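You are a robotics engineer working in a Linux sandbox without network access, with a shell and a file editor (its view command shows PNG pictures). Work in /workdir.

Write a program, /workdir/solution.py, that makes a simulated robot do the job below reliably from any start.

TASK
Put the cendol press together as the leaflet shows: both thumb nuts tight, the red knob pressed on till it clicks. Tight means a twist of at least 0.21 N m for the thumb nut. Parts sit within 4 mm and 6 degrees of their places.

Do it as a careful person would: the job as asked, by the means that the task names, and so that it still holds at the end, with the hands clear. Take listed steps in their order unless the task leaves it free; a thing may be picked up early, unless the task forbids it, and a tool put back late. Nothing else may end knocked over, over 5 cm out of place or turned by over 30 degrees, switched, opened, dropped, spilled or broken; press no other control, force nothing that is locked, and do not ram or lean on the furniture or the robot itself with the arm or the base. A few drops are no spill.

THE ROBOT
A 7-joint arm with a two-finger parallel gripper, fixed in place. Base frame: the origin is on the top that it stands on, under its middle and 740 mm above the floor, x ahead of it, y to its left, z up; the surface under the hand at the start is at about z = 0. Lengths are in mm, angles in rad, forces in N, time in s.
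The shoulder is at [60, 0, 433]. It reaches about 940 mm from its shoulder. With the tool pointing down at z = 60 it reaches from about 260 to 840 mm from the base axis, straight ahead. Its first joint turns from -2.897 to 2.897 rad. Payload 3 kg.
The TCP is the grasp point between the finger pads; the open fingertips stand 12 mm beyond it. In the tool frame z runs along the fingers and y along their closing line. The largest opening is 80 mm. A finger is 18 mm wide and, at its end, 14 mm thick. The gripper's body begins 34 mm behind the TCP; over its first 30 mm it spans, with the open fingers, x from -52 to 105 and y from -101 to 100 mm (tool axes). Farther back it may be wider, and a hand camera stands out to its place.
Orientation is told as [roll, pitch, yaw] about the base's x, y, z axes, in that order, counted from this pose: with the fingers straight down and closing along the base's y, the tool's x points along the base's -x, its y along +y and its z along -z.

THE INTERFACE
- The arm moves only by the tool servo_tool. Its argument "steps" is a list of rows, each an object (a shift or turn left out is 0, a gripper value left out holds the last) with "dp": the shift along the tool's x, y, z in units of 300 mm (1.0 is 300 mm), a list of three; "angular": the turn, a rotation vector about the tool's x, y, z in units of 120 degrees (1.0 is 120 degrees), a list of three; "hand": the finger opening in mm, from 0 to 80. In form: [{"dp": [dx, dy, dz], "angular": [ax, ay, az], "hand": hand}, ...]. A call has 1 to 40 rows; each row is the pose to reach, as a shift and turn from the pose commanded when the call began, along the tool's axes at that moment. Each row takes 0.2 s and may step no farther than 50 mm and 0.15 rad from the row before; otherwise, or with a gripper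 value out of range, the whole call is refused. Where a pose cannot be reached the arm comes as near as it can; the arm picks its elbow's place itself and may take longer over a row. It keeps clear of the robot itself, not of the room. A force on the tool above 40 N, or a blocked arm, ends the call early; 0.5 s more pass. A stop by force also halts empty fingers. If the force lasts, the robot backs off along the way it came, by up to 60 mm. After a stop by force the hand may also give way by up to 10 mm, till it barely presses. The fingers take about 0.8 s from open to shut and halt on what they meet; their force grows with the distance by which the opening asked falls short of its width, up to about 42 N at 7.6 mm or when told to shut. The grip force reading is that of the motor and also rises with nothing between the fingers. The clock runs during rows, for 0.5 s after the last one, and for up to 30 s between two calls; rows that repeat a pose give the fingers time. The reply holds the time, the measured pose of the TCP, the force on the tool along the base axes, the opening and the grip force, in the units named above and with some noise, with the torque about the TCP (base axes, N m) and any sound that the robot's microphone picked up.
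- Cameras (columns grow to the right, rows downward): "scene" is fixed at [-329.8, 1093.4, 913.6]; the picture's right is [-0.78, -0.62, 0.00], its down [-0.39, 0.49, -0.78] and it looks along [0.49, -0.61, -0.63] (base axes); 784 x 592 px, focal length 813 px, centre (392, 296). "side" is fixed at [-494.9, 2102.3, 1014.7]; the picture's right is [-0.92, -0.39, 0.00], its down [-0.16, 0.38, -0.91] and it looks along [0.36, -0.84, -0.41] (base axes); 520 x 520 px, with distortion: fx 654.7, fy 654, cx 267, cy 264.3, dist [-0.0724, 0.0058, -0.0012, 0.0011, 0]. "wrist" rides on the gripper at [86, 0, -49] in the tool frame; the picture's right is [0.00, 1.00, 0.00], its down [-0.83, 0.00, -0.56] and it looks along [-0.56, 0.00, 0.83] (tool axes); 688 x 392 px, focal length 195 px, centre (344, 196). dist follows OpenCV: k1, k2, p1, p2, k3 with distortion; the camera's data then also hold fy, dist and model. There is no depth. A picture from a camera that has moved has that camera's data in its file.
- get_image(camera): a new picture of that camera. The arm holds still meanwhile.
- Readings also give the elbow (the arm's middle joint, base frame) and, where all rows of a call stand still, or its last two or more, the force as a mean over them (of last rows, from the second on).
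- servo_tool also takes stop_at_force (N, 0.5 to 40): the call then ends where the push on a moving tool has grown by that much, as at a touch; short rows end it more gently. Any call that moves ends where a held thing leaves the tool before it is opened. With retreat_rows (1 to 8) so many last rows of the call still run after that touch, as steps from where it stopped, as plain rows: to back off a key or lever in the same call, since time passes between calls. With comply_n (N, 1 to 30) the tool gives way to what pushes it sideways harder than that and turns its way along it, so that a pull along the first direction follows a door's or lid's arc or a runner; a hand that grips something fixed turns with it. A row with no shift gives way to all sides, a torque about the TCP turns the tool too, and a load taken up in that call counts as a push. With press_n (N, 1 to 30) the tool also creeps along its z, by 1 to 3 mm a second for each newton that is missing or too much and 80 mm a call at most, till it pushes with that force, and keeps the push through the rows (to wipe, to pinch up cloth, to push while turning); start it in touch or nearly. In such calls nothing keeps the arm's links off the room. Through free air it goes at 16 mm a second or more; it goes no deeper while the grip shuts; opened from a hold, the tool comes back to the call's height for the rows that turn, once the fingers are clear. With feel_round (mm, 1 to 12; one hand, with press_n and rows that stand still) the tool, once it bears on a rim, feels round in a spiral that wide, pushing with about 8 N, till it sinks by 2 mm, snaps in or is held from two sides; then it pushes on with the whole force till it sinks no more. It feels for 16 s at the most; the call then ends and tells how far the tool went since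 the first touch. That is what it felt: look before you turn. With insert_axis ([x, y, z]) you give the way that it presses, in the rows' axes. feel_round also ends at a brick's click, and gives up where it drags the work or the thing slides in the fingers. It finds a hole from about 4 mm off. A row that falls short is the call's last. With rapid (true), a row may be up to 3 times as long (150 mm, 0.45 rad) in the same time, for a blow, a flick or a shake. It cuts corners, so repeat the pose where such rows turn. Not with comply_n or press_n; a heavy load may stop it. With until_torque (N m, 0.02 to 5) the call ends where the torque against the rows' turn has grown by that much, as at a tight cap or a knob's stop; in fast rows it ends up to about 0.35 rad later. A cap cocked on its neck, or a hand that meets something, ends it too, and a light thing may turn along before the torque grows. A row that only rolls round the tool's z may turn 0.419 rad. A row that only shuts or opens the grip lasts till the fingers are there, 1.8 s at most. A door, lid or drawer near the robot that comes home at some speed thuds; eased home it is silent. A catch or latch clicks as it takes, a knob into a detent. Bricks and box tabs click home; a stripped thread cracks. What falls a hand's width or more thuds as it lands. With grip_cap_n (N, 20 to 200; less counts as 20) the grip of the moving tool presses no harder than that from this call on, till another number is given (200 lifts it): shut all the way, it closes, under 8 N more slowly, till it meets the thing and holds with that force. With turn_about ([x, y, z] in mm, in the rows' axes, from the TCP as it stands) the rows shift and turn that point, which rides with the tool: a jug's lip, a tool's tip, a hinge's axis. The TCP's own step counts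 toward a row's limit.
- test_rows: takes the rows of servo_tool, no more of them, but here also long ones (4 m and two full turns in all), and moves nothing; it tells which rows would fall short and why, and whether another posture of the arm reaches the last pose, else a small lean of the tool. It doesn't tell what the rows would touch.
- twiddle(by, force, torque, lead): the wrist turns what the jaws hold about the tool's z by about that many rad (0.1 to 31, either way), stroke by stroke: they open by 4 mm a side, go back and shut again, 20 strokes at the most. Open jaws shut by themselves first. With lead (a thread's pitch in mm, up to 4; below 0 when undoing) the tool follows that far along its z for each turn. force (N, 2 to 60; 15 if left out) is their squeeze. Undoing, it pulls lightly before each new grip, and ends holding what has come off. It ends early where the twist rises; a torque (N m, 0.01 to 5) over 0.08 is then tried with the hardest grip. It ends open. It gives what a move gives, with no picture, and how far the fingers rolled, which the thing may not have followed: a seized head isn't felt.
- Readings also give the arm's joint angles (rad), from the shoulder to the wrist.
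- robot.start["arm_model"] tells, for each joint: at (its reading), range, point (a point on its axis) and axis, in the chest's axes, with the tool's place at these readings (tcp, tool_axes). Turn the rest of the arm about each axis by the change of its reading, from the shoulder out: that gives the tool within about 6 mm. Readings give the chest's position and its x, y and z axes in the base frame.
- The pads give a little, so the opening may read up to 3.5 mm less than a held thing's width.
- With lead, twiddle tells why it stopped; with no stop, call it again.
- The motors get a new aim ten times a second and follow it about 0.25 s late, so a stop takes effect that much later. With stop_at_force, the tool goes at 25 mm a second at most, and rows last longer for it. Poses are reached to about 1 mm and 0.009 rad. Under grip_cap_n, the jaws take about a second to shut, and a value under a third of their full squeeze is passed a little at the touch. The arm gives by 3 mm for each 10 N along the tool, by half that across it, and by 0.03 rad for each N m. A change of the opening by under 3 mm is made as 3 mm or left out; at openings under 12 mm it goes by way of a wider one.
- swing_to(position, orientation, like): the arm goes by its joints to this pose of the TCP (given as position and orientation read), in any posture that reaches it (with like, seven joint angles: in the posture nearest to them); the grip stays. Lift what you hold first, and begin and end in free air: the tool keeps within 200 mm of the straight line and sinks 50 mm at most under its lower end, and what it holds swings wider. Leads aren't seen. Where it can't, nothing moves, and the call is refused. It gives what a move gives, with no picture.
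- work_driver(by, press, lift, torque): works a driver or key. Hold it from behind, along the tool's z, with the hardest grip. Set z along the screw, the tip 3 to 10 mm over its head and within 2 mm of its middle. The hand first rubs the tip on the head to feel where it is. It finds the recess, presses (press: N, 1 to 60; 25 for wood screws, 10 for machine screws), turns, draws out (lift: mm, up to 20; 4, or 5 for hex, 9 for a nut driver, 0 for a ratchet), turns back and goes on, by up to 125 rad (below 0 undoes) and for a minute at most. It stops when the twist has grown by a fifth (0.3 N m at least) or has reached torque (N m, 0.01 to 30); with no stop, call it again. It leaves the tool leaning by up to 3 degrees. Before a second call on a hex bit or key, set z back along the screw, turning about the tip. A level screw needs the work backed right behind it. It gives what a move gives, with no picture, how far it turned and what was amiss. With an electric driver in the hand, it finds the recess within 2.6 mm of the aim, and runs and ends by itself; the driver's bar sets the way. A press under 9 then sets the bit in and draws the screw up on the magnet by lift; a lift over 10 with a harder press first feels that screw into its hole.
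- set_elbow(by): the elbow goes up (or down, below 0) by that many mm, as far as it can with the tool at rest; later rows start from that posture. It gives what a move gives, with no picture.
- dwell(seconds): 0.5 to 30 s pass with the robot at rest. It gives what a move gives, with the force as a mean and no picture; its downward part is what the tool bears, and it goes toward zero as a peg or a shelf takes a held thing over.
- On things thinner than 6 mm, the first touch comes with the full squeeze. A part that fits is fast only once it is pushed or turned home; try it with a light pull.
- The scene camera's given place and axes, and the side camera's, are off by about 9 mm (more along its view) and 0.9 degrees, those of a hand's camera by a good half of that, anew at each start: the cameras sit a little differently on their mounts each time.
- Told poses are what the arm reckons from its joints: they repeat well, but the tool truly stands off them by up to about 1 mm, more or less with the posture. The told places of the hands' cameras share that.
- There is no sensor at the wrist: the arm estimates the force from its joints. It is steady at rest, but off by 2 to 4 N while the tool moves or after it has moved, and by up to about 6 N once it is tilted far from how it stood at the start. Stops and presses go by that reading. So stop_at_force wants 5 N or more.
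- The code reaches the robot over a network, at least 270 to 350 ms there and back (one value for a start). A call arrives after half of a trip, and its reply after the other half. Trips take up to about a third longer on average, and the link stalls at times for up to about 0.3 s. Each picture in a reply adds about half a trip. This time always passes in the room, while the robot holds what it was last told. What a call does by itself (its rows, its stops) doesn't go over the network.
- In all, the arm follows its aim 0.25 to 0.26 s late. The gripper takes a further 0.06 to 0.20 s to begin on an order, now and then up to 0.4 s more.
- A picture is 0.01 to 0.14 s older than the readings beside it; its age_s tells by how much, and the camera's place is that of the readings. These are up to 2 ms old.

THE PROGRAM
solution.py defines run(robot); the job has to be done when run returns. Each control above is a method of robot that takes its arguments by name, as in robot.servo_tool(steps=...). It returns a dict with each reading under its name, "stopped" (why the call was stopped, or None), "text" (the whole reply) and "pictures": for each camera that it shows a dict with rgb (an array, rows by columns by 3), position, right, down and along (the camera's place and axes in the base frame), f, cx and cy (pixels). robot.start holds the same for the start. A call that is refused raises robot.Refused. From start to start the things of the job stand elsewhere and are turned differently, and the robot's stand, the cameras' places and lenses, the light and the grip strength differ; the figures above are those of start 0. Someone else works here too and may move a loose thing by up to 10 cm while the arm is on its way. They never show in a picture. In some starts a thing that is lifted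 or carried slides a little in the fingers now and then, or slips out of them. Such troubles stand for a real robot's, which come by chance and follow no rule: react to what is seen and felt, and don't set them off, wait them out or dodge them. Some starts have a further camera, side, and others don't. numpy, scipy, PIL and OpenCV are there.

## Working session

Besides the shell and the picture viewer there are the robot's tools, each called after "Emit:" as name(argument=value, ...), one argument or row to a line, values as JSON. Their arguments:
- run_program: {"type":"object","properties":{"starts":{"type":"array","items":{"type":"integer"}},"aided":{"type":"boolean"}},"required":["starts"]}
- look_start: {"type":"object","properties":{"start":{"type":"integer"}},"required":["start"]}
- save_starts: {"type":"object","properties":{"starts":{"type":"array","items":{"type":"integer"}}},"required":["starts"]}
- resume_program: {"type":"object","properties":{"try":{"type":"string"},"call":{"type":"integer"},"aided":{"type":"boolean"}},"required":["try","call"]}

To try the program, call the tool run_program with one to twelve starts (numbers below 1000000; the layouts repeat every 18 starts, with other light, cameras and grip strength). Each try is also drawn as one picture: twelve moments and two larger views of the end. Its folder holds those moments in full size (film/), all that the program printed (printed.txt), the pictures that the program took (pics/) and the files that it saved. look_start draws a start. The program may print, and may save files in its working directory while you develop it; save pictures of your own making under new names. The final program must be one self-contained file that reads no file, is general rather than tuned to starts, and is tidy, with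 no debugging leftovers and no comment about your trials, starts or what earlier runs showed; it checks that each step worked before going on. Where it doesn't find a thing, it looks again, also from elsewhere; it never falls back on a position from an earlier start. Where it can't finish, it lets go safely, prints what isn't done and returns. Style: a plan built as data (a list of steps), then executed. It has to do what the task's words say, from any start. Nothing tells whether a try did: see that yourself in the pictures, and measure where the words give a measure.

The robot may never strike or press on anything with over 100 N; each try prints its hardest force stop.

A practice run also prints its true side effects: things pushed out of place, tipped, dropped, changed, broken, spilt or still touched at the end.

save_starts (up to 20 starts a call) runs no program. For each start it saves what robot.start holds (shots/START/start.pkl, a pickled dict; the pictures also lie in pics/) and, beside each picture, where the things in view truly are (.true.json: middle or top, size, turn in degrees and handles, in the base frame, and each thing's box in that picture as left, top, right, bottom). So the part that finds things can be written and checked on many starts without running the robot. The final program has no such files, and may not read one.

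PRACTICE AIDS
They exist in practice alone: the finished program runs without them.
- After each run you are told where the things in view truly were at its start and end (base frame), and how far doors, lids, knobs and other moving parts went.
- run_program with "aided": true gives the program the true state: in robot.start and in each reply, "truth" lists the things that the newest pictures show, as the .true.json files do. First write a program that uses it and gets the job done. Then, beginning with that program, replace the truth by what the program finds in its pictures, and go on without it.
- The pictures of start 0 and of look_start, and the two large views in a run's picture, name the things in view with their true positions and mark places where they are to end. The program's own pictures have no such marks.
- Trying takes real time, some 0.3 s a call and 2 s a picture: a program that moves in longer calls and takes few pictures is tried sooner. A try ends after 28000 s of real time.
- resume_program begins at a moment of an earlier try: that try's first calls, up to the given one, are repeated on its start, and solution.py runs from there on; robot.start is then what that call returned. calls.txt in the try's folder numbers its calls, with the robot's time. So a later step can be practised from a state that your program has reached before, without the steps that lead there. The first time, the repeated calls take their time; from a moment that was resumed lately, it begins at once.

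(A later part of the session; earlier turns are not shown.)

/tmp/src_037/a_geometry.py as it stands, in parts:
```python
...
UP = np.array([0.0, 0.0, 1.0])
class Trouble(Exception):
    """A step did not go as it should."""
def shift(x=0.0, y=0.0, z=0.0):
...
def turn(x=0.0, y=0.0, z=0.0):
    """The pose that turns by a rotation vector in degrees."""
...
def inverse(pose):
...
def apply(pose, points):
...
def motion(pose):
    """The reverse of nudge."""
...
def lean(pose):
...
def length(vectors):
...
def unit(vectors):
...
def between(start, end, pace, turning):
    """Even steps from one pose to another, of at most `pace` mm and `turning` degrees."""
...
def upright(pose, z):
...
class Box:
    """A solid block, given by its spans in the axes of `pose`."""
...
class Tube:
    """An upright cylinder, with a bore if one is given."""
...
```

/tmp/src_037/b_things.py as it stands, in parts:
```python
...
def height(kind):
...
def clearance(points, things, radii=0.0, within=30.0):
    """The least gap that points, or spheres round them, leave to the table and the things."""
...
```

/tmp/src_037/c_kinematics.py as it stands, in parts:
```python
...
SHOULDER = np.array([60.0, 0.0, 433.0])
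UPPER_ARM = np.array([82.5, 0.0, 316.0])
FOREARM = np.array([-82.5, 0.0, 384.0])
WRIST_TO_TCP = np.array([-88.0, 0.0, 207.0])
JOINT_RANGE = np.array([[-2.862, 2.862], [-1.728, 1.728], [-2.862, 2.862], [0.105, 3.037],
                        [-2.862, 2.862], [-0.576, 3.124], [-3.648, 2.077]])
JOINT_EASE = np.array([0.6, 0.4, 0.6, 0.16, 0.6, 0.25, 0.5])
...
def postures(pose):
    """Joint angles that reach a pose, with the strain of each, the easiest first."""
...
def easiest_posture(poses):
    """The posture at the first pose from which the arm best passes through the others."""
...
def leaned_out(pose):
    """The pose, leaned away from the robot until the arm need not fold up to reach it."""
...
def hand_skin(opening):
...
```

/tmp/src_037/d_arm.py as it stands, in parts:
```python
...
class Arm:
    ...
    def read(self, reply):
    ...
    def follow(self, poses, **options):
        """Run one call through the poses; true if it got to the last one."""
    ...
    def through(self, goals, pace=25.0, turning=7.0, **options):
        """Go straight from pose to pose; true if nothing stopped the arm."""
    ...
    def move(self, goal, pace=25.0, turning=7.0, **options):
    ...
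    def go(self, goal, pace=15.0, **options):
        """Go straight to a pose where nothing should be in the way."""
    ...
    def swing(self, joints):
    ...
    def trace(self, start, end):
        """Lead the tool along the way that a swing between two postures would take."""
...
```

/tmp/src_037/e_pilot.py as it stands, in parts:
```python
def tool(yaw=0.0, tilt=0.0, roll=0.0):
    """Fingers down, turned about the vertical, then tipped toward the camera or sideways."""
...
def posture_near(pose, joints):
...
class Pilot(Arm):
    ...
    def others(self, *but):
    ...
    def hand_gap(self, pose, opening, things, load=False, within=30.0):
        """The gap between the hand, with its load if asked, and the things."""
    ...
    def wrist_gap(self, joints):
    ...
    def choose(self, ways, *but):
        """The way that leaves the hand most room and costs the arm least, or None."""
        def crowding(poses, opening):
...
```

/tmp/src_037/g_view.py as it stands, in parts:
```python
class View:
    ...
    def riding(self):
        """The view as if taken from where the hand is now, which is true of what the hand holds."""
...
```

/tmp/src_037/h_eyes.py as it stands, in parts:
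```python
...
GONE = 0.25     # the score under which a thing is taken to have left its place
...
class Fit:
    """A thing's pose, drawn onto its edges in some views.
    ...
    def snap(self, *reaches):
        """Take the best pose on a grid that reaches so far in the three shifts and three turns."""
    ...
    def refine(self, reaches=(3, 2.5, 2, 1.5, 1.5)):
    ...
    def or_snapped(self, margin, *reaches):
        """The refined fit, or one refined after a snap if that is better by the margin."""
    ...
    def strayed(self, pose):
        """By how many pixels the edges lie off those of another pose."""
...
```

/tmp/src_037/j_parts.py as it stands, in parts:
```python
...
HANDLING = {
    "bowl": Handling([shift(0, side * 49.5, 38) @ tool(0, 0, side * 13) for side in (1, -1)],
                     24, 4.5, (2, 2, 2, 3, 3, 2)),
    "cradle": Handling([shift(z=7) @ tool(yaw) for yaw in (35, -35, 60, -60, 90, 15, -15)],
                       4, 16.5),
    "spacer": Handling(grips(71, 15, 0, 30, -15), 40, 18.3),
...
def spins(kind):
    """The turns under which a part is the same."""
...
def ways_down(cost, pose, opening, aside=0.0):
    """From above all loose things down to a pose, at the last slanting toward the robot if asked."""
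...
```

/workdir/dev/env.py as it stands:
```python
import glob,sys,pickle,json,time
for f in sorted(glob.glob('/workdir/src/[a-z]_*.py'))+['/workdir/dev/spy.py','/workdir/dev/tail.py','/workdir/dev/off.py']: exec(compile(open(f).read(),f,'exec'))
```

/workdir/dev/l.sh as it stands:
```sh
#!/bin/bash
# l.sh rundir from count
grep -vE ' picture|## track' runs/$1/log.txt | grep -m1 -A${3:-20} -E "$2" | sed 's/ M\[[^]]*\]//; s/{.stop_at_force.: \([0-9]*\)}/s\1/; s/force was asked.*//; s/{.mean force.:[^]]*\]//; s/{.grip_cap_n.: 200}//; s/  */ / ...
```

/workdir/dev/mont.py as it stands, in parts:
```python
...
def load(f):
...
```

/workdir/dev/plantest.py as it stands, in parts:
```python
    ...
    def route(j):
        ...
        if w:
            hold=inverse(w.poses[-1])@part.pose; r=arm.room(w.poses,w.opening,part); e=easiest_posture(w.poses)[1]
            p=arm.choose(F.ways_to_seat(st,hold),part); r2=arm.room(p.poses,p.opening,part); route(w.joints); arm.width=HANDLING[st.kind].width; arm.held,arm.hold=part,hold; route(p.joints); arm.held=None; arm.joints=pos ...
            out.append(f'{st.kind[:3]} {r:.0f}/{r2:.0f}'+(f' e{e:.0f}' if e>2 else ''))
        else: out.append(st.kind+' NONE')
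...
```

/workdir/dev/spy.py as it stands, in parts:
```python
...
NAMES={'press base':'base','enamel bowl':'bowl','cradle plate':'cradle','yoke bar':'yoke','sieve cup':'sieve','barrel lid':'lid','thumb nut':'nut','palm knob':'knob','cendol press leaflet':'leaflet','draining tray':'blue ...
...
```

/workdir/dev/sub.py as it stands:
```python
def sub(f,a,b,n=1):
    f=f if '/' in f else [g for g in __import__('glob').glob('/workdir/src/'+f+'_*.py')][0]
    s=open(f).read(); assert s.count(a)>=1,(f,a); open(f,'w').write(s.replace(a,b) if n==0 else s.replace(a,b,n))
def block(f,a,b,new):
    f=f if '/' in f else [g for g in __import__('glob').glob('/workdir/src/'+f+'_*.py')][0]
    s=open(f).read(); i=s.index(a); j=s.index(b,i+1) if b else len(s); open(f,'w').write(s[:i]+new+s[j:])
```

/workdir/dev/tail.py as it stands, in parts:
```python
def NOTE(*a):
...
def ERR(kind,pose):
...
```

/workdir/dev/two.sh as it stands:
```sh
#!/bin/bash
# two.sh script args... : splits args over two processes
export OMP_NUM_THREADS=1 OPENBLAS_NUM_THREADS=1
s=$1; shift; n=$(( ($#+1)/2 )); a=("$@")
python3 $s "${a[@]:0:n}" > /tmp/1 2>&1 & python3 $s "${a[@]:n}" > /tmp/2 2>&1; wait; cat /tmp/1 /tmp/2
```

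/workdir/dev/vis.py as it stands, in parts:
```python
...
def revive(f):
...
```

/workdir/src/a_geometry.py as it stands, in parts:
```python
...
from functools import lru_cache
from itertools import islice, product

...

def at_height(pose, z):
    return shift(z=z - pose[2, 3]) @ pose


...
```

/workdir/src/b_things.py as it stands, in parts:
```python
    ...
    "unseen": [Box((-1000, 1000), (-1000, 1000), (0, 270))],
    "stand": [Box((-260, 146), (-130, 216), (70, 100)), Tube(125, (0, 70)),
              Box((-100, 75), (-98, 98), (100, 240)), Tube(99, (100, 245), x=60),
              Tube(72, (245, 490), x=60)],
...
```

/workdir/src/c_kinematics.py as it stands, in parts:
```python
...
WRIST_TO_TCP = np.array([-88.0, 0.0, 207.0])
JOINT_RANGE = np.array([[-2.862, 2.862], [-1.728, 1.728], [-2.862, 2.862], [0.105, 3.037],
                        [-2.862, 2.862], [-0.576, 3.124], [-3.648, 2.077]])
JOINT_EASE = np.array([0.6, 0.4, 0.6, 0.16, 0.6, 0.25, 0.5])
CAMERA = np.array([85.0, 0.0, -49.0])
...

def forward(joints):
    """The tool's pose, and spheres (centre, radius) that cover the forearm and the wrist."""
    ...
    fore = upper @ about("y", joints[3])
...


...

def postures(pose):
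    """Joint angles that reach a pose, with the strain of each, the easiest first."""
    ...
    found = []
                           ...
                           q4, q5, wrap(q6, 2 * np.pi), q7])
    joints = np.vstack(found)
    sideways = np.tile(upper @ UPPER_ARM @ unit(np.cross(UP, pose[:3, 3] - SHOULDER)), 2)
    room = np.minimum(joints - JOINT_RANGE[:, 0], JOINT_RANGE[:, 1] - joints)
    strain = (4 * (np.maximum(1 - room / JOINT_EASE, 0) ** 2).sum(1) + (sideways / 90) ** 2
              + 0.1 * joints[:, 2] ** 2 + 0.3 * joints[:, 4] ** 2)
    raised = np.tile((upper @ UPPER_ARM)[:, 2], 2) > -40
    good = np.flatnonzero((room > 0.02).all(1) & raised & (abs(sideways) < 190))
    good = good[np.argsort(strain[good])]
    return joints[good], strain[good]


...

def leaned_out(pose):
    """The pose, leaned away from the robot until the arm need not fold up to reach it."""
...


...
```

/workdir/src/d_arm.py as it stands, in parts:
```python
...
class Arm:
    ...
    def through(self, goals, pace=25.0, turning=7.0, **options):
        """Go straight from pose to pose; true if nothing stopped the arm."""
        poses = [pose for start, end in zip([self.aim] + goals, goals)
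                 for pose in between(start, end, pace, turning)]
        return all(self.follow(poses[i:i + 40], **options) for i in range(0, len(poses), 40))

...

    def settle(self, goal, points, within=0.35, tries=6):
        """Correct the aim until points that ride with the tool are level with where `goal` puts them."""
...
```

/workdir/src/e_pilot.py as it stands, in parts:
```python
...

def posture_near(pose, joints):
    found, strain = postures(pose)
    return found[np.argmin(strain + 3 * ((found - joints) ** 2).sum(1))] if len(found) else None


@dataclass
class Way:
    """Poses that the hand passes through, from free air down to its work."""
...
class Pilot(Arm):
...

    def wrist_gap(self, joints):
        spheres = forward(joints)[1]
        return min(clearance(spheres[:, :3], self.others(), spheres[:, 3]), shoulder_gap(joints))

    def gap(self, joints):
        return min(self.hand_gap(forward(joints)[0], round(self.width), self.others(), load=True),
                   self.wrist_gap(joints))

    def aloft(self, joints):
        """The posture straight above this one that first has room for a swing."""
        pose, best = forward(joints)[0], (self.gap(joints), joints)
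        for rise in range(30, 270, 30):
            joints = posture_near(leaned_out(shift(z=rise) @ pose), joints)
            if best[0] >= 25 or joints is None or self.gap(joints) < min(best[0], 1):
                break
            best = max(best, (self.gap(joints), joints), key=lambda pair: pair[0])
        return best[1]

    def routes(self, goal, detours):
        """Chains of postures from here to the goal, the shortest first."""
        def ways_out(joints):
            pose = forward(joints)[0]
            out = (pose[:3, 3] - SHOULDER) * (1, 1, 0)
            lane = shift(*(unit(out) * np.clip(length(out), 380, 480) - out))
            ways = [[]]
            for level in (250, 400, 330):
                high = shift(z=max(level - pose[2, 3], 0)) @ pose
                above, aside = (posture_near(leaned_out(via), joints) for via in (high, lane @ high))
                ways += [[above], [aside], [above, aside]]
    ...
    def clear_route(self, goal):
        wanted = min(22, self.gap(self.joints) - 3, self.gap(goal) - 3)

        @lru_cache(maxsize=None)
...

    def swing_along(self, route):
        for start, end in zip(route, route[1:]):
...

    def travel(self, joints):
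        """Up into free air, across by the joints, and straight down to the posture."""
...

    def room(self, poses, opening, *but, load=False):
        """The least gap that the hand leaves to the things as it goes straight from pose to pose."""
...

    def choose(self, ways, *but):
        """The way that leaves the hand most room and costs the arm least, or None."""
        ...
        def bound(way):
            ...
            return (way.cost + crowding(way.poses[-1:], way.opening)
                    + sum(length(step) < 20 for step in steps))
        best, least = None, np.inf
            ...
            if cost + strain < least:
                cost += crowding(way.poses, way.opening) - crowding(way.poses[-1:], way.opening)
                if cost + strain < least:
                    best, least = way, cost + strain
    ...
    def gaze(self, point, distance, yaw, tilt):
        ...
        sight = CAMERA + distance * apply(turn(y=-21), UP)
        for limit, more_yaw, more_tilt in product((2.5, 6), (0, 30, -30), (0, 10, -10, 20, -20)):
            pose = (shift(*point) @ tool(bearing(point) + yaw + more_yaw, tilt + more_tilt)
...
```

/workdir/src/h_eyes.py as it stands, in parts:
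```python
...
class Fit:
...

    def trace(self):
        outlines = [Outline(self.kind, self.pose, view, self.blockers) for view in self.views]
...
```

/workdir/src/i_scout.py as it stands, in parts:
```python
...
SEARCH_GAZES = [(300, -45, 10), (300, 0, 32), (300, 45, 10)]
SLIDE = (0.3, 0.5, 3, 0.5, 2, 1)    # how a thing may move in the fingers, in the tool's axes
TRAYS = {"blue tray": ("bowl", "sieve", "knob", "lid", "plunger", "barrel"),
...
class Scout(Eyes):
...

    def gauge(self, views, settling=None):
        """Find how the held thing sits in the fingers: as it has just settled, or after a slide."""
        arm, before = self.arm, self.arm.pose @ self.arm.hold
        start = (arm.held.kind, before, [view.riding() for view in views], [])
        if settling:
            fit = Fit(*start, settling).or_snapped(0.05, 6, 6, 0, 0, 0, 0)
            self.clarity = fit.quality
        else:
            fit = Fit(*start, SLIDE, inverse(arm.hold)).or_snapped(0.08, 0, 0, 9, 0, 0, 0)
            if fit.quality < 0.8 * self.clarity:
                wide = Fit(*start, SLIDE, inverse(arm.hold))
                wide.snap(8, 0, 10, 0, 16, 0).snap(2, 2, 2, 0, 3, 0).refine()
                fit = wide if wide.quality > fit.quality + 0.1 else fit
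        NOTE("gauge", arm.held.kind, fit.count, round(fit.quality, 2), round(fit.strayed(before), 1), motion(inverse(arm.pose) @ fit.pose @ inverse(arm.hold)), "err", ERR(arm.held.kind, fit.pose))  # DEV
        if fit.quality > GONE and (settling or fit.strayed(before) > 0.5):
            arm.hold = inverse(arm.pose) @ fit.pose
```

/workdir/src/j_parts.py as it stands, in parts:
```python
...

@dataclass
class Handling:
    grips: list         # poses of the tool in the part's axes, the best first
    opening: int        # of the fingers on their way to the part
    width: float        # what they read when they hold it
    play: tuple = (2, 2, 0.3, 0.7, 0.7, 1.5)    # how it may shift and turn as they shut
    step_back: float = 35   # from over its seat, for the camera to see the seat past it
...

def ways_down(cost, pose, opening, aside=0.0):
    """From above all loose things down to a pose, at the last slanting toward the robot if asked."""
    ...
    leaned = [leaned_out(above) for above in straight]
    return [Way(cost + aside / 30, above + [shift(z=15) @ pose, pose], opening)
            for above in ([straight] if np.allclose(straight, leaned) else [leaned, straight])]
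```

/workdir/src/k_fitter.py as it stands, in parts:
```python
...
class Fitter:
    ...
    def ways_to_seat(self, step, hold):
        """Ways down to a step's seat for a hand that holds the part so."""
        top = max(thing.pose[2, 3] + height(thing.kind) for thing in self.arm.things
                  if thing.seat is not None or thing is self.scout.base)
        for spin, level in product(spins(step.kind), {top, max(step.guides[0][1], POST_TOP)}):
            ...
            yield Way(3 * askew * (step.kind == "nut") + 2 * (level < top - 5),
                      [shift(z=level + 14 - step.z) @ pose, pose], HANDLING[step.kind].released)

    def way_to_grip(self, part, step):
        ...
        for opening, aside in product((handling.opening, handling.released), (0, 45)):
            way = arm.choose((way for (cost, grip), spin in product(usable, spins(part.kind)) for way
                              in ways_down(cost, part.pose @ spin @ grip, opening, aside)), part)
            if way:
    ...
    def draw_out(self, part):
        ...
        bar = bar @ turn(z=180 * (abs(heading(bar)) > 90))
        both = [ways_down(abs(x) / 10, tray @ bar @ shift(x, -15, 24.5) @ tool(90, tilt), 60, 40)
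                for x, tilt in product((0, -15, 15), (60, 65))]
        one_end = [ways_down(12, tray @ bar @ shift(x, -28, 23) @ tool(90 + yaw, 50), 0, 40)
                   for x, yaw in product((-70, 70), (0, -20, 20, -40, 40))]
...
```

View /workdir/v/a.png

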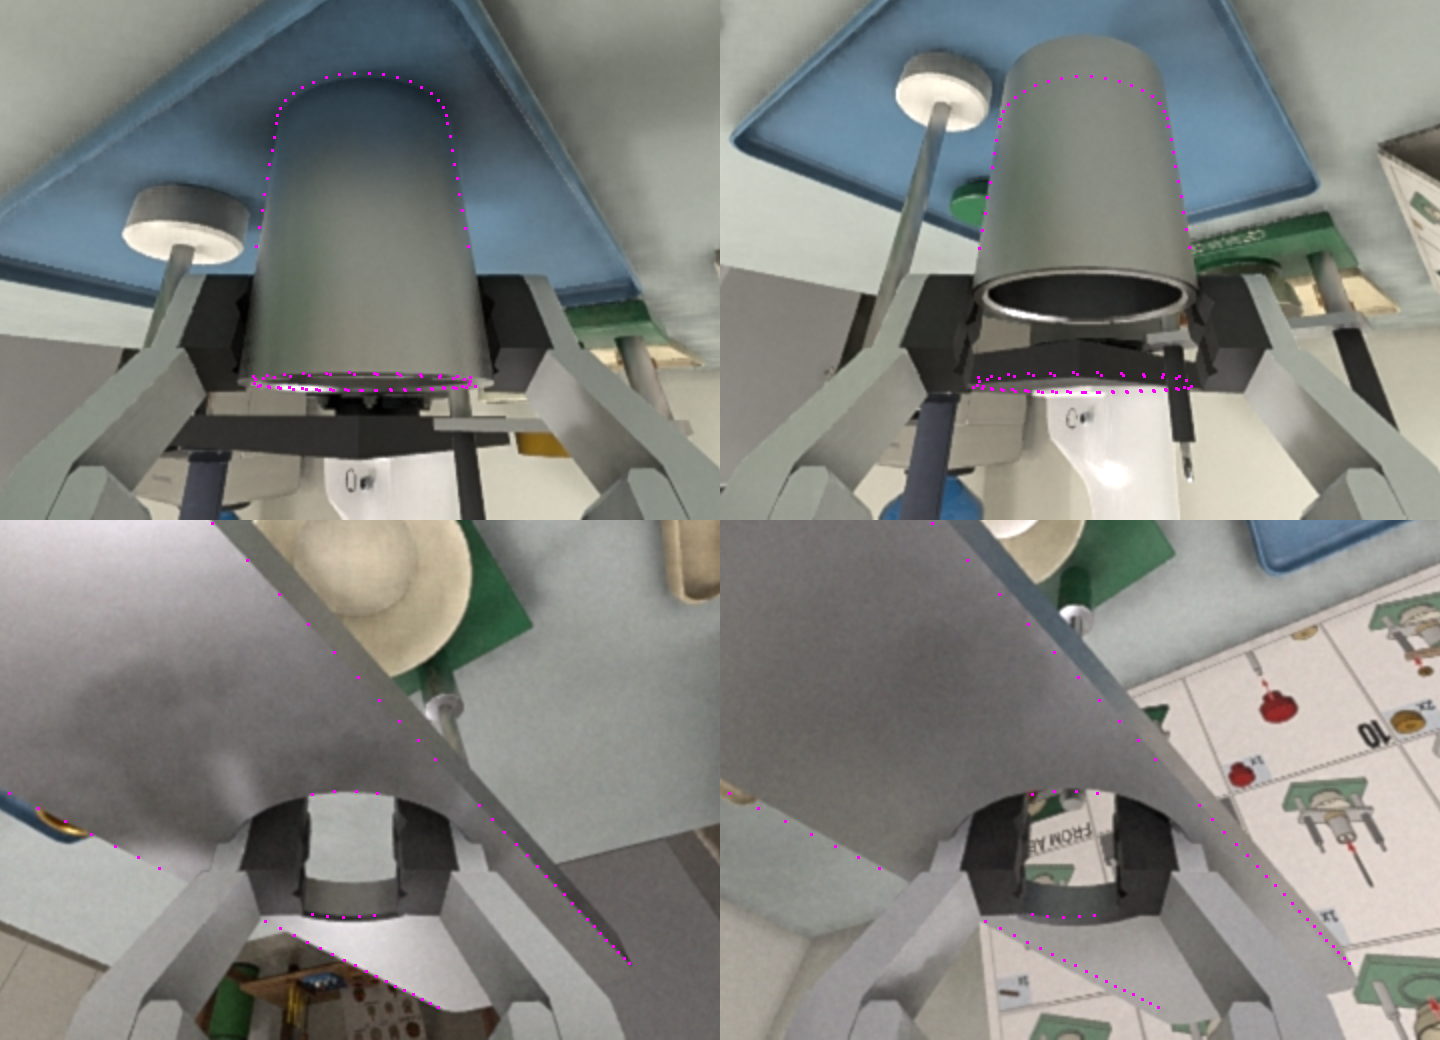

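```bash
cd /workdir && python3 - <<'E'
import sys; sys.path.insert(0,'dev')
from sub import *
sub('a','from itertools import islice, product','from itertools import accumulate, islice, product')
sub('a','''def at_height(''','''def path(poses, pace, turning):
    """Even steps from the first pose through all the others."""
    return [pose for start, end in zip(poses, poses[1:]) for pose in between(start, end, pace, turning)]


def at_height(''')
sub('d','''        poses = [pose for start, end in zip([self.aim] + goals, goals)
                 for pose in between(start, end, pace, turning)]
''','''        poses = path([self.aim] + goals, pace, turning)
''')
sub('b','Box((-260, 146), (-130, 216), (70, 100))','Box((-260, 147), (-131, 217), (69, 101))')
sub('b','Tube(99, (100, 245)','Tube(100, (100, 245)')
sub('c','[0.105, 3.037]','[0.105, 3.010]')
sub('c','0.6, 0.16, 0.6','0.6, 0.2, 0.5')
block('c','def forward','def postures','''def shoulder_gaps(points, axis):
    """How far points are from the arm's own shoulder, which lies along an axis."""
    points, axis = points - SHOULDER, axis[..., None, :]
    return length(points - np.clip((points * axis).sum(-1), -75, 75)[..., None] * axis) - 72


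class Linkage:
    """The arm in one posture, or in many at once."""
    # Spheres that cover the forearm and the wrist: how far back and aside each lies, and its radius.
    FORE = np.array([(0, 0, 58), (0, 70, 55), (70, 80, 45), (140, 60, 45), (210, 20, 58)])
    WRIST = np.array([(165, 0, 54), (205, 0, 54), (245, 0, 54)])
    RADII = np.r_[FORE[:, 2], WRIST[:, 2]]

    def __init__(self, joints):
        self.joints = joints
        self.frames = list(accumulate(map(about, "zyzyzyz", joints.T), np.matmul))
        self.axes = [frame[..., 2 - i % 2] for i, frame in enumerate(self.frames)]
        self.elbow = SHOULDER + self.frames[2] @ UPPER_ARM
        self.wrist = self.elbow + self.frames[3] @ FOREARM
        self.tcp = self.wrist + self.frames[5] @ WRIST_TO_TCP

    def spheres(self):
        return np.concatenate(
            [origin[..., None, :] + table[:, :2] @ np.stack([-along, self.axes[5]], -2)
             for origin, along, table in ((self.wrist, self.axes[4], self.FORE),
                                          (self.tcp, self.axes[6], self.WRIST))], -2)

    def shoulder_gap(self):
        return (shoulder_gaps(self.spheres(), self.axes[1]) - self.RADII).min(-1)

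    def steering(self):
        """The least joint motion for each shift and turn of the tool, as the robot's servo takes it."""
        points = [SHOULDER] * 3 + [self.elbow, self.wrist, self.wrist, self.tcp]
        effect = np.stack([np.c_[np.cross(axis, self.tcp - point), axis]
                           for axis, point in zip(self.axes, points)], 1)
        return effect @ np.linalg.inv(effect.swapaxes(1, 2) @ effect + 1e-6 * np.eye(6))

    def strain(self):
        """How awkward each posture is: near the joints' ends, near the shoulder, or hard to steer."""
        room = np.minimum(self.joints - JOINT_RANGE[:, 0], JOINT_RANGE[:, 1] - self.joints)
        upper, gap = self.elbow - SHOULDER, self.shoulder_gap()
        sideways = (upper * unit(np.cross(UP, self.tcp - SHOULDER))).sum(1)
        strain = (4 * (np.maximum(1 - room / JOINT_EASE, 0) ** 2).sum(1) + (sideways / 90) ** 2
                  + 0.1 * self.joints[:, 2] ** 2 + 0.2 * self.joints[:, 4] ** 2
                  + 30 / np.clip(gap, 1, 30) - 1 + ((55 * self.steering()[..., :3]) ** 2).sum((1, 2)))
        good = (room > 0.02).all(1) & (upper[:, 2] > -40) & (abs(sideways) < 190) & (gap > 6)
        return np.where(good, strain, np.inf)


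def forward(joints):
    """The tool's pose in a posture."""
    links = Linkage(joints)
    pose = shift(*links.tcp)
    pose[:3, :3] = links.frames[6]
    return pose


def servoed(joints, poses):
    """Where postures end if the tool goes straight from pose to pose, and their worst strain."""
    links, worst = Linkage(joints), np.zeros(len(joints))
    for pose in poses[:1] + path(poses, 12, 5):
        spin = np.cross(links.frames[6], pose[:3, :3], axis=-2).sum(-1) / 2
        error = np.c_[pose[:3, 3] - links.tcp, spin]
        links = Linkage(links.joints + np.einsum("nij,nj->ni", links.steering(), error))
        worst = np.maximum(worst, links.strain())
    return links.joints, worst


''')
block('c','    joints = np.vstack(found)','def leaned_out','''    joints = np.vstack(found)
    joints = joints[((joints > JOINT_RANGE[:, 0]) & (joints < JOINT_RANGE[:, 1])).all(1)]
    strain = Linkage(joints).strain()
    order = np.argsort(strain)[:np.isfinite(strain).sum()]
    return joints[order], strain[order]


''')
for f in 'de':
    import re,glob
    p=glob.glob(f'src/{f}_*')[0]; s=open(p).read(); open(p,'w').write(re.sub(r'forward\((\w+)\)\[0\]',r'forward(\1)',s))
block('e','def posture_near','@dataclass','''def posture_near(pose, joints):
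    """The easy posture nearest to the joints that reaches a pose, leaned out if need be."""
    found, strain = map(np.concatenate, zip(postures(pose), postures(leaned_out(pose))))
    return found[np.argmin(strain + 3 * ((found - joints) ** 2).sum(1))] if len(found) else None


''')
block('e','    def wrist_gap','    def routes','''    def wrist_gap(self, joints):
        links = Linkage(joints)
        return min(clearance(links.spheres(), self.others(), links.RADII), links.shoulder_gap(),
                   shoulder_gaps(apply(forward(joints), hand_skin(0)), links.axes[1]).min())

    def gap(self, joints):
        return min(self.hand_gap(forward(joints), round(self.width), self.others(), load=True),
                   self.wrist_gap(joints))

    def after(self, joints, poses):
        """The posture that going straight through the poses leads to; None if the arm cannot."""
        ends, strain = servoed(joints[None], [forward(joints)] + poses)
        return ends[0] if strain[0] < 20 else None

    def aloft(self, joints):
        """The posture straight above this one that first has room for a swing."""
        best = self.gap(joints), joints
        for rise in range(30, 270, 30):
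            pose = shift(z=rise) @ forward(joints)
            risen = [end for end in (self.after(joints, [via]) for via in (leaned_out(pose), pose))
                     if end is not None] if best[0] < 25 else []
            if not risen or self.gap(risen[0]) < min(best[0], 1):
                break
            best = max(best, (self.gap(risen[0]), risen[0]), key=lambda pair: pair[0])
        return best[1]

''')
sub('e','posture_near(leaned_out(via), joints)','posture_near(via, joints)')
block('e','    def room','    def choose','''    def room(self, poses, opening, *but, load=False, pace=20):
        """The least gap that the hand leaves to the things as it goes straight from pose to pose."""
        least, things = np.inf, self.others(*but)
        for pose in poses[-1:] + path(poses[::-1], pace, 8):
            least = min(least, self.hand_gap(pose, round(opening), things, load, 14))
            if least < 1:
                return least
        return self.room(poses, opening, *but, load=load, pace=5) if least < 6 < pace else least

    def ease(self, poses):
        """The best posture for passing through the poses, and what it costs the arm."""
        starts = postures(poses[0])[0][:240:3]
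        ends, costs = servoed(starts, poses)
        costs += 0.25 * abs(starts - self.joints).max(1)
        best, least = None, np.inf
        for i in np.argsort(costs)[:16:4]:
            gap = min(map(self.wrist_gap, (starts[i], ends[i]))) if costs[i] < least else 0
            if gap > 6 and costs[i] + 30 / gap - 1 < least:
                best, least = starts[i], costs[i] + 30 / gap - 1
        return best, least

''')
sub('e','product((2.5, 6)','product((3, 6)')
sub('dev/plantest.py','e=easiest_posture(w.poses)[1]','e=servoed(w.joints[None],w.poses)[1][0]')
sub('dev/plantest.py',"+(f' e{e:.0f}' if e>2 else ''))","+''.join(f' {n}{e:.0f}'+'F'*int(abs(x.joints[4])>1.3) for n,x in(('e',w),('s',p)) for e in servoed(x.joints[None],x.poses)[1] if e>2.5))")
E
cat > /tmp/a.py <<'E'
exec(open('/workdir/dev/vis.py').read())
rows=[x for x in pickle.load(open('/tmp/null.pkl','rb'))]
out=[]
for x in rows:
    e,s=servoed(x[2][None],[forward(x[2]),forward(x[3])]); out.append((abs(e[0]-x[3]).max(),s[0],x[6]))
out=np.array(out)
for lo,hi in ((0,1),(1,2),(2,3),(3,4),(4,6),(6,10),(10,20),(20,1e9),(1e9,np.inf)):
    r=out[(out[:,1]>lo)&(out[:,1]<=hi)]
    if len(r): print(lo,hi,len(r),np.percentile(r[:,0],[50,90,98,100]).round(2),r[:,2].sum())
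for x,o in zip(rows,out):
    if o[0]>.25 and o[1]<10: print(x[0][4:],x[1],round(x[5]),x[2],'->',x[3],o[:2])
E
python3 /tmp/a.py | sed 's/  */ /g; s/\[ /[/g; s/\b0\././g' | head -36
```

```text
0 1 1238 [. .02 .04 .1 ] 8.0
1 2 162 [.01 .05 .1 .18] .0
2 3 82 [.01 .02 .06 .1 ] .0
3 4 99 [.02 .06 .17 .32] .0
4 6 84 [.04 .1 .12 .33] .0
6 10 30 [.07 .15 .2 .24] .0
10 20 9 [.06 .1 .13 .13] .0
20 1000000000.0 7 [.18 1.01 1.85 2.06] .0
1000000000.0 inf 262 [.02 .71 2.83 14.38] 39.0
start0 53 157 [.3 . .6 2.64 .03 .72 1.65] -> [.71 .51 .14 2.55 -.19 .31 1.8 ] [.29 3.81]
start5 286 9 [1.32 .17 -.28 2.89 .52 .1 -3.54] -> [1.02 .19 -.04 2.9 .28 .05 -3.37] [.33 5.19]
start0 54 157 [.29 .01 .61 2.63 .02 .73 1.65] -> [.73 .51 .13 2.54 -.17 .32 1.78] [.32 3.85]
```

```bash
cd /workdir && time dev/two.sh dev/plantest.py $(seq 0 17) | sed 's#[a-z]* 14/14|##g; s#spa 14/7|##g'
```

```text
0 cra 7/3 e5|sie 3/2|bar 14/11|lid 11/5|HOOK x-0 r3.1|yok 8/5|nut 5/8 e3|gap15|nut 5/8 s5F|kno 2/14 50s
1 cra 9/14 e4|spa 12/7|sie 3/2|lid 11/5|HOOK x0 r3.1|yok 8/5|nut 5/8|nut 5/8|kno 10/14 43s
2 cra 9/14 e3F s4F|sie 3/2|lid 11/5|HOOK x0 r3.1|yok 8/5|gap6|nut 5/8 s4F|nut 5/8|kno 9/14 47s
3 bow 12/14|cra 9/5 e5 s4F|sie 3/2|lid 11/5|HOOK x0 r3.1|yok 8/5|nut 5/8|gap12|nut 5/8 s4F|kno 7/14 47s
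4 bow 10/14|cra 5/3 e6|sie 3/2|lid 11/5|HOOK x0 r3.1|yok 6/5|nut 5/8|nut 5/8 e3 s5F|kno 10/14 63s
5 cra 7/3 e4|sie 3/2|bar 14/11|lid 11/5|HOOK x0 r3.1|yok 8/5|nut 5/8|nut 5/8 s5F|kno 5/14 54s
6 cra 10/5 e3F s4F|sie 3/2|lid 11/5|HOOK x15 r3.1|yok 8/5|gap15|nut 5/8 s5F|nut 5/8|kno 9/14 45s
7 cra 10/3 e4|sie 3/3|lid 11/5|HOOK x70 r4.9|yok 5/5|nut 5/8|nut 5/8|kno 10/14 52s
8 cra 6/3 e5|sie 3/2|lid 11/5|HOOK x0 r3.1|yok 8/5|nut 5/8|nut 5/8 s7|kno 10/14 48s
9 cra 4/14 e4 s3|sie 3/2|lid 11/5|HOOK x0 r3.1|yok 8/5|nut 5/8|nut 5/8 s4F|kno 8/14 46s
10 cra 10/14 e4|sie 6/3|bar 14/11|lid 9/5|HOOK x0 r3.1|yok 6/5|nut 5/8|nut 5/8 e3|kno 9/14 41s
11 cra 9/5 e4 s4F|sie 3/2|lid 11/5|HOOK x1 r3.1|yok 8/5|nut 5/8|gap15|nut 5/8 s4F|kno 9/14 45s
12 cra 7/14 e4|sie 5/2|bar 14/13|lid 11/5|HOOK x-1 r3.1|yok 8/5 e3|nut 5/8 e3|nut 5/8|kno 9/14 47s
13 cra 5/14 e4|sie 6/2|lid 11/5|HOOK x0 r3.1|yok 8/5|nut 5/8|nut 5/8 s4|kno 10/14 55s
14 bow 11/14|cra 9/14 e5|sie 5/3|bar 14/11|lid 11/5|HOOK x0 r3.1|yok 8/5 e3|gap12|nut 5/8 e3 s4F|nut 5/8|kno 10/14 52s
15 bow 12/14|cra 9/14 e3F s4F|sie 3/3 s6F|bar 14/11|lid 11/5|HOOK x-2 r3.1|yok 8/5|nut 5/8 s7|nut 5/8|kno 5/14 49s
16 cra 7/3 e4|sie 3/2|lid 4/5|HOOK x0 r3.1|yok 8/5|nut 5/8|nut 5/8|kno 10/14 54s
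17 bow 13/14|cra 10/3 e5F s3|sie 3/2|bar 14/11|lid 11/5|HOOK x70 r4.2|yok 5/5|nut 5/8|nut 5/8 s5F|kno 7/14 52s
real	7m29.666s
user	14m45.165s
sys	0m0.346s
```

```bash
cd /workdir && grep -vE ' picture|## track' runs/041_start11/log.txt | grep -B8 -A3 'MOVED base' | sed 's/ M\[[^]]*\]//; s/ q\[[^]]*\]//' | cut -c1-150; for r in runs/037* runs/041*; do awk -v r=$r '/## STEP/{k=$3} / picture /{p=$1" "$3} /## MOVED/{ if ($3!=k || p!~/side_views/) print r,p,$0}' $r/log.txt; done | sed 's/  */ /g; s/runs.//' | grep -v 'yoke_tour ## MOVED yoke' | cut -c1-120
```

```text
>> Trying again: the cradle sticks above its seat.
130 t220.3 servo5  p[292.7,180.0,168.8] o[0.003,-0.003,-1.904] F[1.2,2.6,-1.3] w17.4/0.0  {'out of reach,approached as far as the arm can': 'row 2 (ro
131 t221.4 servo4  p[292.7,180.1,168.9] o[0.005,-0.003,-1.902] F[1.4,2.8,-3.0] w17.4/0.0  {'out of reach,approached as far as the arm can': 'row 1 (ro
132 t224.1 swing  p[273.1,202.7,180.4] o[-0.075,-0.152,-2.936] F[8.9,-0.9,-6.3] w17.4/0.1  
133 t226.8 swing  p[286.3,215.8,231.3] o[0.069,-0.156,2.302] F[-2.6,1.9,-3.3] w17.6/0.1  
134 t229.4 swing  p[292.9,177.1,227.3] o[0.121,0.169,1.243] F[-2.2,2.1,-1.8] w17.6/0.0  
135 t230.6 servo2  p[293.4,178.2,198.2] o[0.003,-0.002,1.237] F[-1.2,-0.3,-1.4] w17.6/0.1  
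136 t232.2 servo4  p[261.8,225.2,208.4] o[0.003,0.0,1.236] F[-1.7,1.8,-1.2] w17.6/0.0  
## MOVED base [293. 179.  89.] [256. 184.  89.] tilt 0
## MOVED bowl [292. 180.  40.] [256. 184.  38.] tilt 0
138 t234.8 servo6  p[347.5,195.1,207.9] o[0.007,0.0,1.236] F[-1.5,0.8,-2.9] w17.6/0.1  
## gauge cradle 216 0.16 1.2 [-0.17 -0.24 -0.55 -0.34 -0.59 -0.09] err [ 0.8  2.   0.9 -8.3]
037_start2 321 lid_approach ## MOVED lid [463. 160. 12.] [494. 101. 12.] tilt 0
041_start11 137 cradle_side_views ## MOVED base [293. 179. 89.] [256. 184. 89.] tilt 0
041_start11 137 cradle_side_views ## MOVED bowl [292. 180. 40.] [256. 184. 38.] tilt 0
041_start12 209 sieve_take ## MOVED barrel [391. 678. 34.] [394. 677. 34.] tilt 0
041_start12 212 sieve_take ## MOVED plunger [307. 663. 78.] [310. 662. 78.] tilt 0
041_start15 633 nut_approach ## MOVED nut [ 214. -299. 12.] [ 158. -258. 12.] tilt 0
041_start15 924 knob_take ## MOVED blue tray [509. 106. 7.] [513. 103. 7.] tilt 0
041_start7 191 sieve_approach ## MOVED layer cake [ 713. 282. -215.] [ 664. 332. -215.] tilt 0
041_start7 232 barrel_approach ## MOVED layer cake [ 664. 332. -215.] [ 763. 233. -215.] tilt 0
041_start7 268 plunger_approach ## MOVED layer cake [ 763. 233. -215.] [ 713. 282. -215.] tilt 0
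041_start7 300 lid_approach ## MOVED layer cake [ 713. 282. -215.] [ 664. 332. -215.] tilt 0
```

```bash
cd /workdir && dev/l.sh 041_start12 '^203 ' 9 | sed 's/ q\[[^]]*\]//'; dev/l.sh 041_start15 '^918 ' 9| sed 's/ q\[[^]]*\]//'; python3 dev/show.py 2 360 260 041_start12/207! 041_start12/209! 041_start15/922! 041_start15/924!
```

```text
203 t352.9 servo7 p[209.5,675.7,90.7] o[-.005,-.349,-1.393] F[.0,.7,.2] w76.3/.0 {'hardest press of base,trunk or arm so far': '88 N
pinpoint sieve 248 .74 [.71 -.3 .76 . -. .] err [.8 1.5 .8]
205 t356.6 servo11 s10 p[210.2,675.4,40.8] o[-.005,-.349,-1.393] F[-.1,.7,-1.4] w76.3/.0 {'hardest press of base,trunk or arm so far'
206 t358.4 servo5 s9 p[209.1,675.3,25.3] o[-.005,-.349,-1.393] F[.8,.4,-.5] w76.3/.0 {'hardest press of base,trunk or arm so far': '8
pinpoint sieve 352 .69 [.09 -.15 .64 . . .] err [.8 1.3 .6]
208 t361.0 servo1 p[210.3,676.4,29.0] o[-.004,-.342,-1.398] F[1.2,.9,3.9] w57.4/24.6 ,'hardest press of base,trunk or arm so far': '8
MOVED barrel [391. 678. 34.] [394. 677. 34.] tilt 0
gauge sieve 95 .51 4.1 [-4.39 .16 1.33 -.23 -.02 .09] err [.9 -3.1 .9]
210 t362.8 servo2 p[210.1,674.8,40.6] o[.002,-.346,-1.398] F[1.2,1.3,-3.1] w57.4/24.9 {'hardest press of base,trunk or arm so far': '
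211 t365.0 servo7 p[210.2,674.7,90.4] o[.002,-.346,-1.398] F[1.2,.6,-3.6] w57.4/25.1 {'hardest press of base,trunk or arm so far': '88
918 t1558.0 servo7 p[371.2,116.7,93.0] o[.0,.262,.874] F[-.1,.6,.8] w59.8/.0 
pinpoint knob 116 .9 [-.36 .09 .65 . . .] err [-.4 .4 .7]
920 t1561.5 servo11 s10 p[370.9,116.3,43.3] o[.0,.26,.874] F[-.3,-1.0,1.8] w59.8/.0 
921 t1563.3 servo5 s9 p[370.8,116.3,27.9] o[.0,.262,.874] F[-.1,-.6,1.1] w59.8/.0 
pinpoint knob 166 .88 [-.1 -.1 .8 . . .] err [-.5 .3 .8]
923 t1565.5 servo1 p[370.8,116.3,28.0] o[.0,.262,.874] F[-.2,-.6,1.2] w38.9/40.9 }
MOVED blue tray [509. 106. 7.] [513. 103. 7.] tilt 0
gauge knob 27 .88 1.7 [1.49 .12 -.11 .06 .33 .02] err [-.5 .2 1.3]
925 t1567.2 servo2 p[370.6,116.1,42.9] o[.0,.26,.874] F[.5,-.6,-2.0] w38.9/41.0 
926 t1569.4 servo7 p[370.4,116.1,92.7] o[.0,.262,.874] F[.8,.3,-1.6] w38.9/40.7 
```

View /workdir/v/a.png

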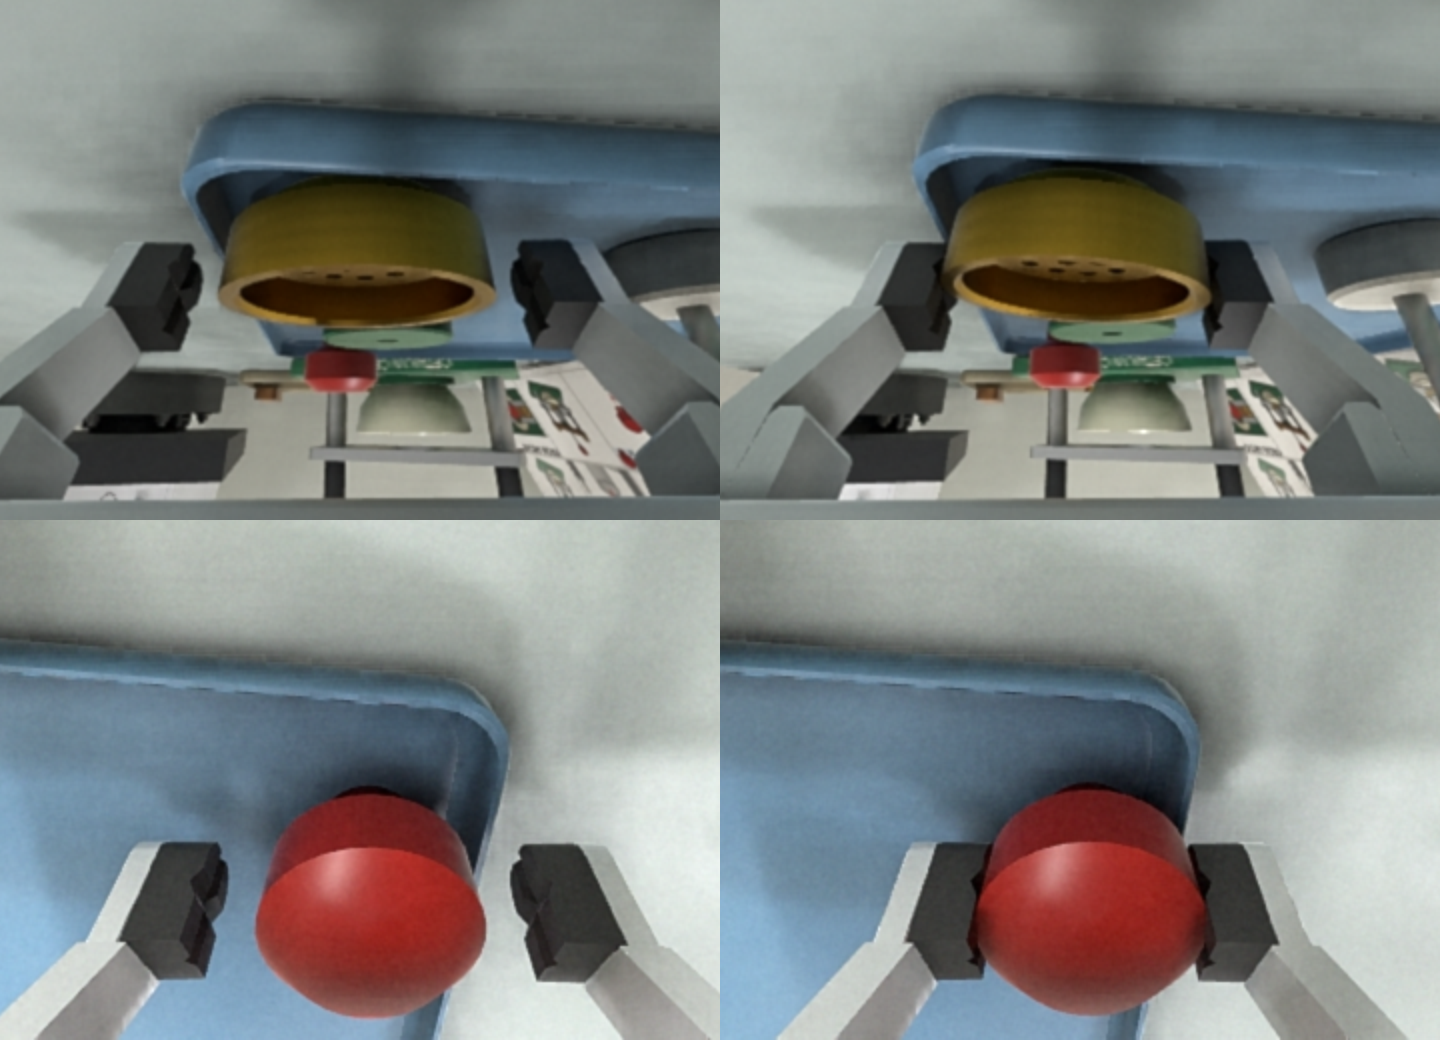

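```bash
cd /workdir && python3 - <<'E'
import sys; sys.path.insert(0,'dev')
from sub import *
sub('e','''    opening: int
    joints:''','''    opening: int
    shut: float                 # the fingers' opening at their work
    joints:''')
sub('e','''                cost += crowding(way.poses, way.opening) - crowding(way.poses[-1:], way.opening)
''','''                cost += (max(crowding(way.poses, way.opening), crowding(way.poses[-1:], way.shut))
                         - crowding(way.poses[-1:], way.opening))
''')
sub('e','+ sum(length(step) < 20 for step in steps))','+ 2 * sum(length(step) < 20 for step in steps))')
block('e','    def swing_along','    def travel','''    def trace(self, goal):
        """Lead the tool along the way that a swing to a posture would take, if the arm can follow."""
        count = int(abs(goal - self.joints).max() / 0.05) + 2
        poses = [forward(joints) for joints in np.linspace(self.joints, goal, count)[1:]]
        end = self.after(self.joints, poses)
        return end is not None and abs(end - goal).max() < 0.5 and self.through(poses)

    def swing_along(self, route):
        for start, end in zip(route, route[1:]):
            for stage in np.linspace(start, end, int(abs(end - start).max() / 1.4) + 2)[1:]:
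                try:
                    done = self.swing(stage)
                except self.robot.Refused:
                    done = self.trace(stage)
                if not done:
                    raise Trouble("the arm was stopped on its way")

''')
block('d','    def trace','    def settle','')
sub('e','''        wanted = min(22, self.gap(self.joints) - 3, self.gap(goal) - 3)
''','''        wanted = np.clip(min(self.gap(self.joints), self.gap(goal)) - 3, 2, 22)
''')
sub('e','''            self.move(forward(clear), pace=15)
''','''            self.go(forward(clear))
''')
sub('j','def ways_down(cost, pose, opening, aside=0.0):','def ways_down(cost, pose, opening, shut, aside=0.0):')
sub('j','pose], opening)','pose], opening, shut)')
sub('k','tool(90, tilt), 60, 40)','tool(90, tilt), 60, 60, 40)')
sub('k','50), 0, 40)','50), 0, 0, 40)')
sub('k','''[shift(z=level + 14 - step.z) @ pose, pose], HANDLING[step.kind].released)''','''[shift(z=level + 14 - step.z) @ pose, pose], handling.released, handling.width)''')
sub('k','''holds the part so."""
''','''holds the part so."""
        handling = HANDLING[step.kind]
''')
sub('k','''arm.choose((way for (cost, grip), spin in product(usable, spins(part.kind)) for way
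                              in ways_down(cost, part.pose @ spin @ grip, opening, aside)), part)''','''arm.choose(sum((ways_down(cost, part.pose @ spin @ grip, opening, handling.width, aside)
                                  for cost, grip in usable for spin in spins(part.kind)), []), part)''')
# gauge
block('i','    def gauge',None,'''    def gauge(self, views, settling=None):
        """Find how the held thing sits in the fingers: as it has just settled, or after a slide."""
        arm, before = self.arm, self.arm.pose @ self.arm.hold
        kind, views = arm.held.kind, [view.riding() for view in views]
        if settling:
            fit = Fit(kind, before, views, [], settling).or_snapped(0.05, 6, 6, 0, 0, 0, 0)
            self.clarity = fit.quality
        else:
            pinch = upright(arm.pose @ turn(z=90), arm.pose[2, 3])

            def slid(down):
                pose = shift(z=-down) @ before
                return Fit(kind, pose, views, [], SLIDE, inverse(pose) @ pinch)
            fit = slid(0).or_snapped(0.08, 0, 0, 6, 0, 0, 0)
            if fit.quality < 0.9 * self.clarity:
                wide = max((slid(down).snap(0, 0, 2, 12, 0, 0).refine() for down in range(-8, 25, 4)),
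                           key=lambda other: other.quality * min(other.count / max(fit.count, 1), 1))
                fit = wide if wide.quality > fit.quality + 0.1 else fit
        NOTE("gauge", kind, fit.count, round(fit.quality, 2), round(fit.strayed(before), 1), motion(inverse(arm.pose) @ fit.pose @ inverse(arm.hold)), "err", ERR(kind, fit.pose))  # DEV
        if fit.quality > GONE and (settling or fit.strayed(before) > 0.5):
            arm.hold = inverse(arm.pose) @ fit.pose


''')
sub('i','SLIDE = (0.3, 0.5, 3, 0.5, 2, 1)    # how a thing may move in the fingers, in the tool\'s axes','SLIDE = (0.5, 0.3, 3, 2, 0.5, 1)    # how a thing may move in the fingers: x along their line, z up')
E
cat > dev/gaugetest.py <<'E'
# replays the gauges of runs; prints the worst errors against the truth (centre, mm)
exec(open('/workdir/dev/vis.py').read())
for d in sys.argv[1:]:
    fs=sorted(glob.glob(f'/workdir/runs/{d}/*.pkl'),key=lambda f:int(f.split('/')[-1].split('_')[0])); hold=None; out={}; pend=[]
    for f in fs:
        p=pickle.load(open(f,'rb'))
        if p.get('held') is None: hold=None; continue
        if 'tour' in f: continue
        F,v=revive(f); a=F.arm; k=a.held.kind; pend.append(v)
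        if 'side_views' in f and len(pend)<2: continue
        for w in pend: w.eyes=F.scout
        if hold is None: F.scout.gauge(pend,HANDLING[k].play); cl=F.scout.clarity; key=v.tag[:7]
        else: a.hold=hold; F.scout.clarity=cl; F.scout.gauge(pend); cl=F.scout.clarity
        hold=a.hold; pend=[]
        c=apply(v.tool@hold,(0,0,height(k)/2)); T=[t for t in p['truth'] if NAMES.get(t['name'],t['name'])==k]
        if T: t=min(T,key=lambda t:length(t['centre']-c)); out.setdefault(key,[]).append((length(t['centre']-c),abs(lean(v.tool@hold)-t['tilt'])))
    print(d,*[f'{k} {np.max(e,0)[0]:.1f}/{np.max(e,0)[1]:.0f}' for k,e in out.items() if np.max(e)>2],flush=True)
E
time dev/two.sh dev/gaugetest.py 037_start{1,2,4,5,6} 041_start{7,9,10,11,12,15,17}
```

```text
037_start1 042_bow 2.0/0
037_start2 323_lid 65.5/0
037_start4 337_lid 1.2/3
037_start5 350_lid 1.3/2
037_start6 618_nut 2.6/0
041_start7
041_start9 276_bar 2.7/2
041_start10
041_start11 083_cra 2.3/2
041_start12 209_sie 3.7/3
041_start15 043_bow 2.3/0 635_nut 56.6/0
041_start17 042_bow 2.3/1
real	0m9.033s
user	0m17.063s
sys	0m0.444s
```

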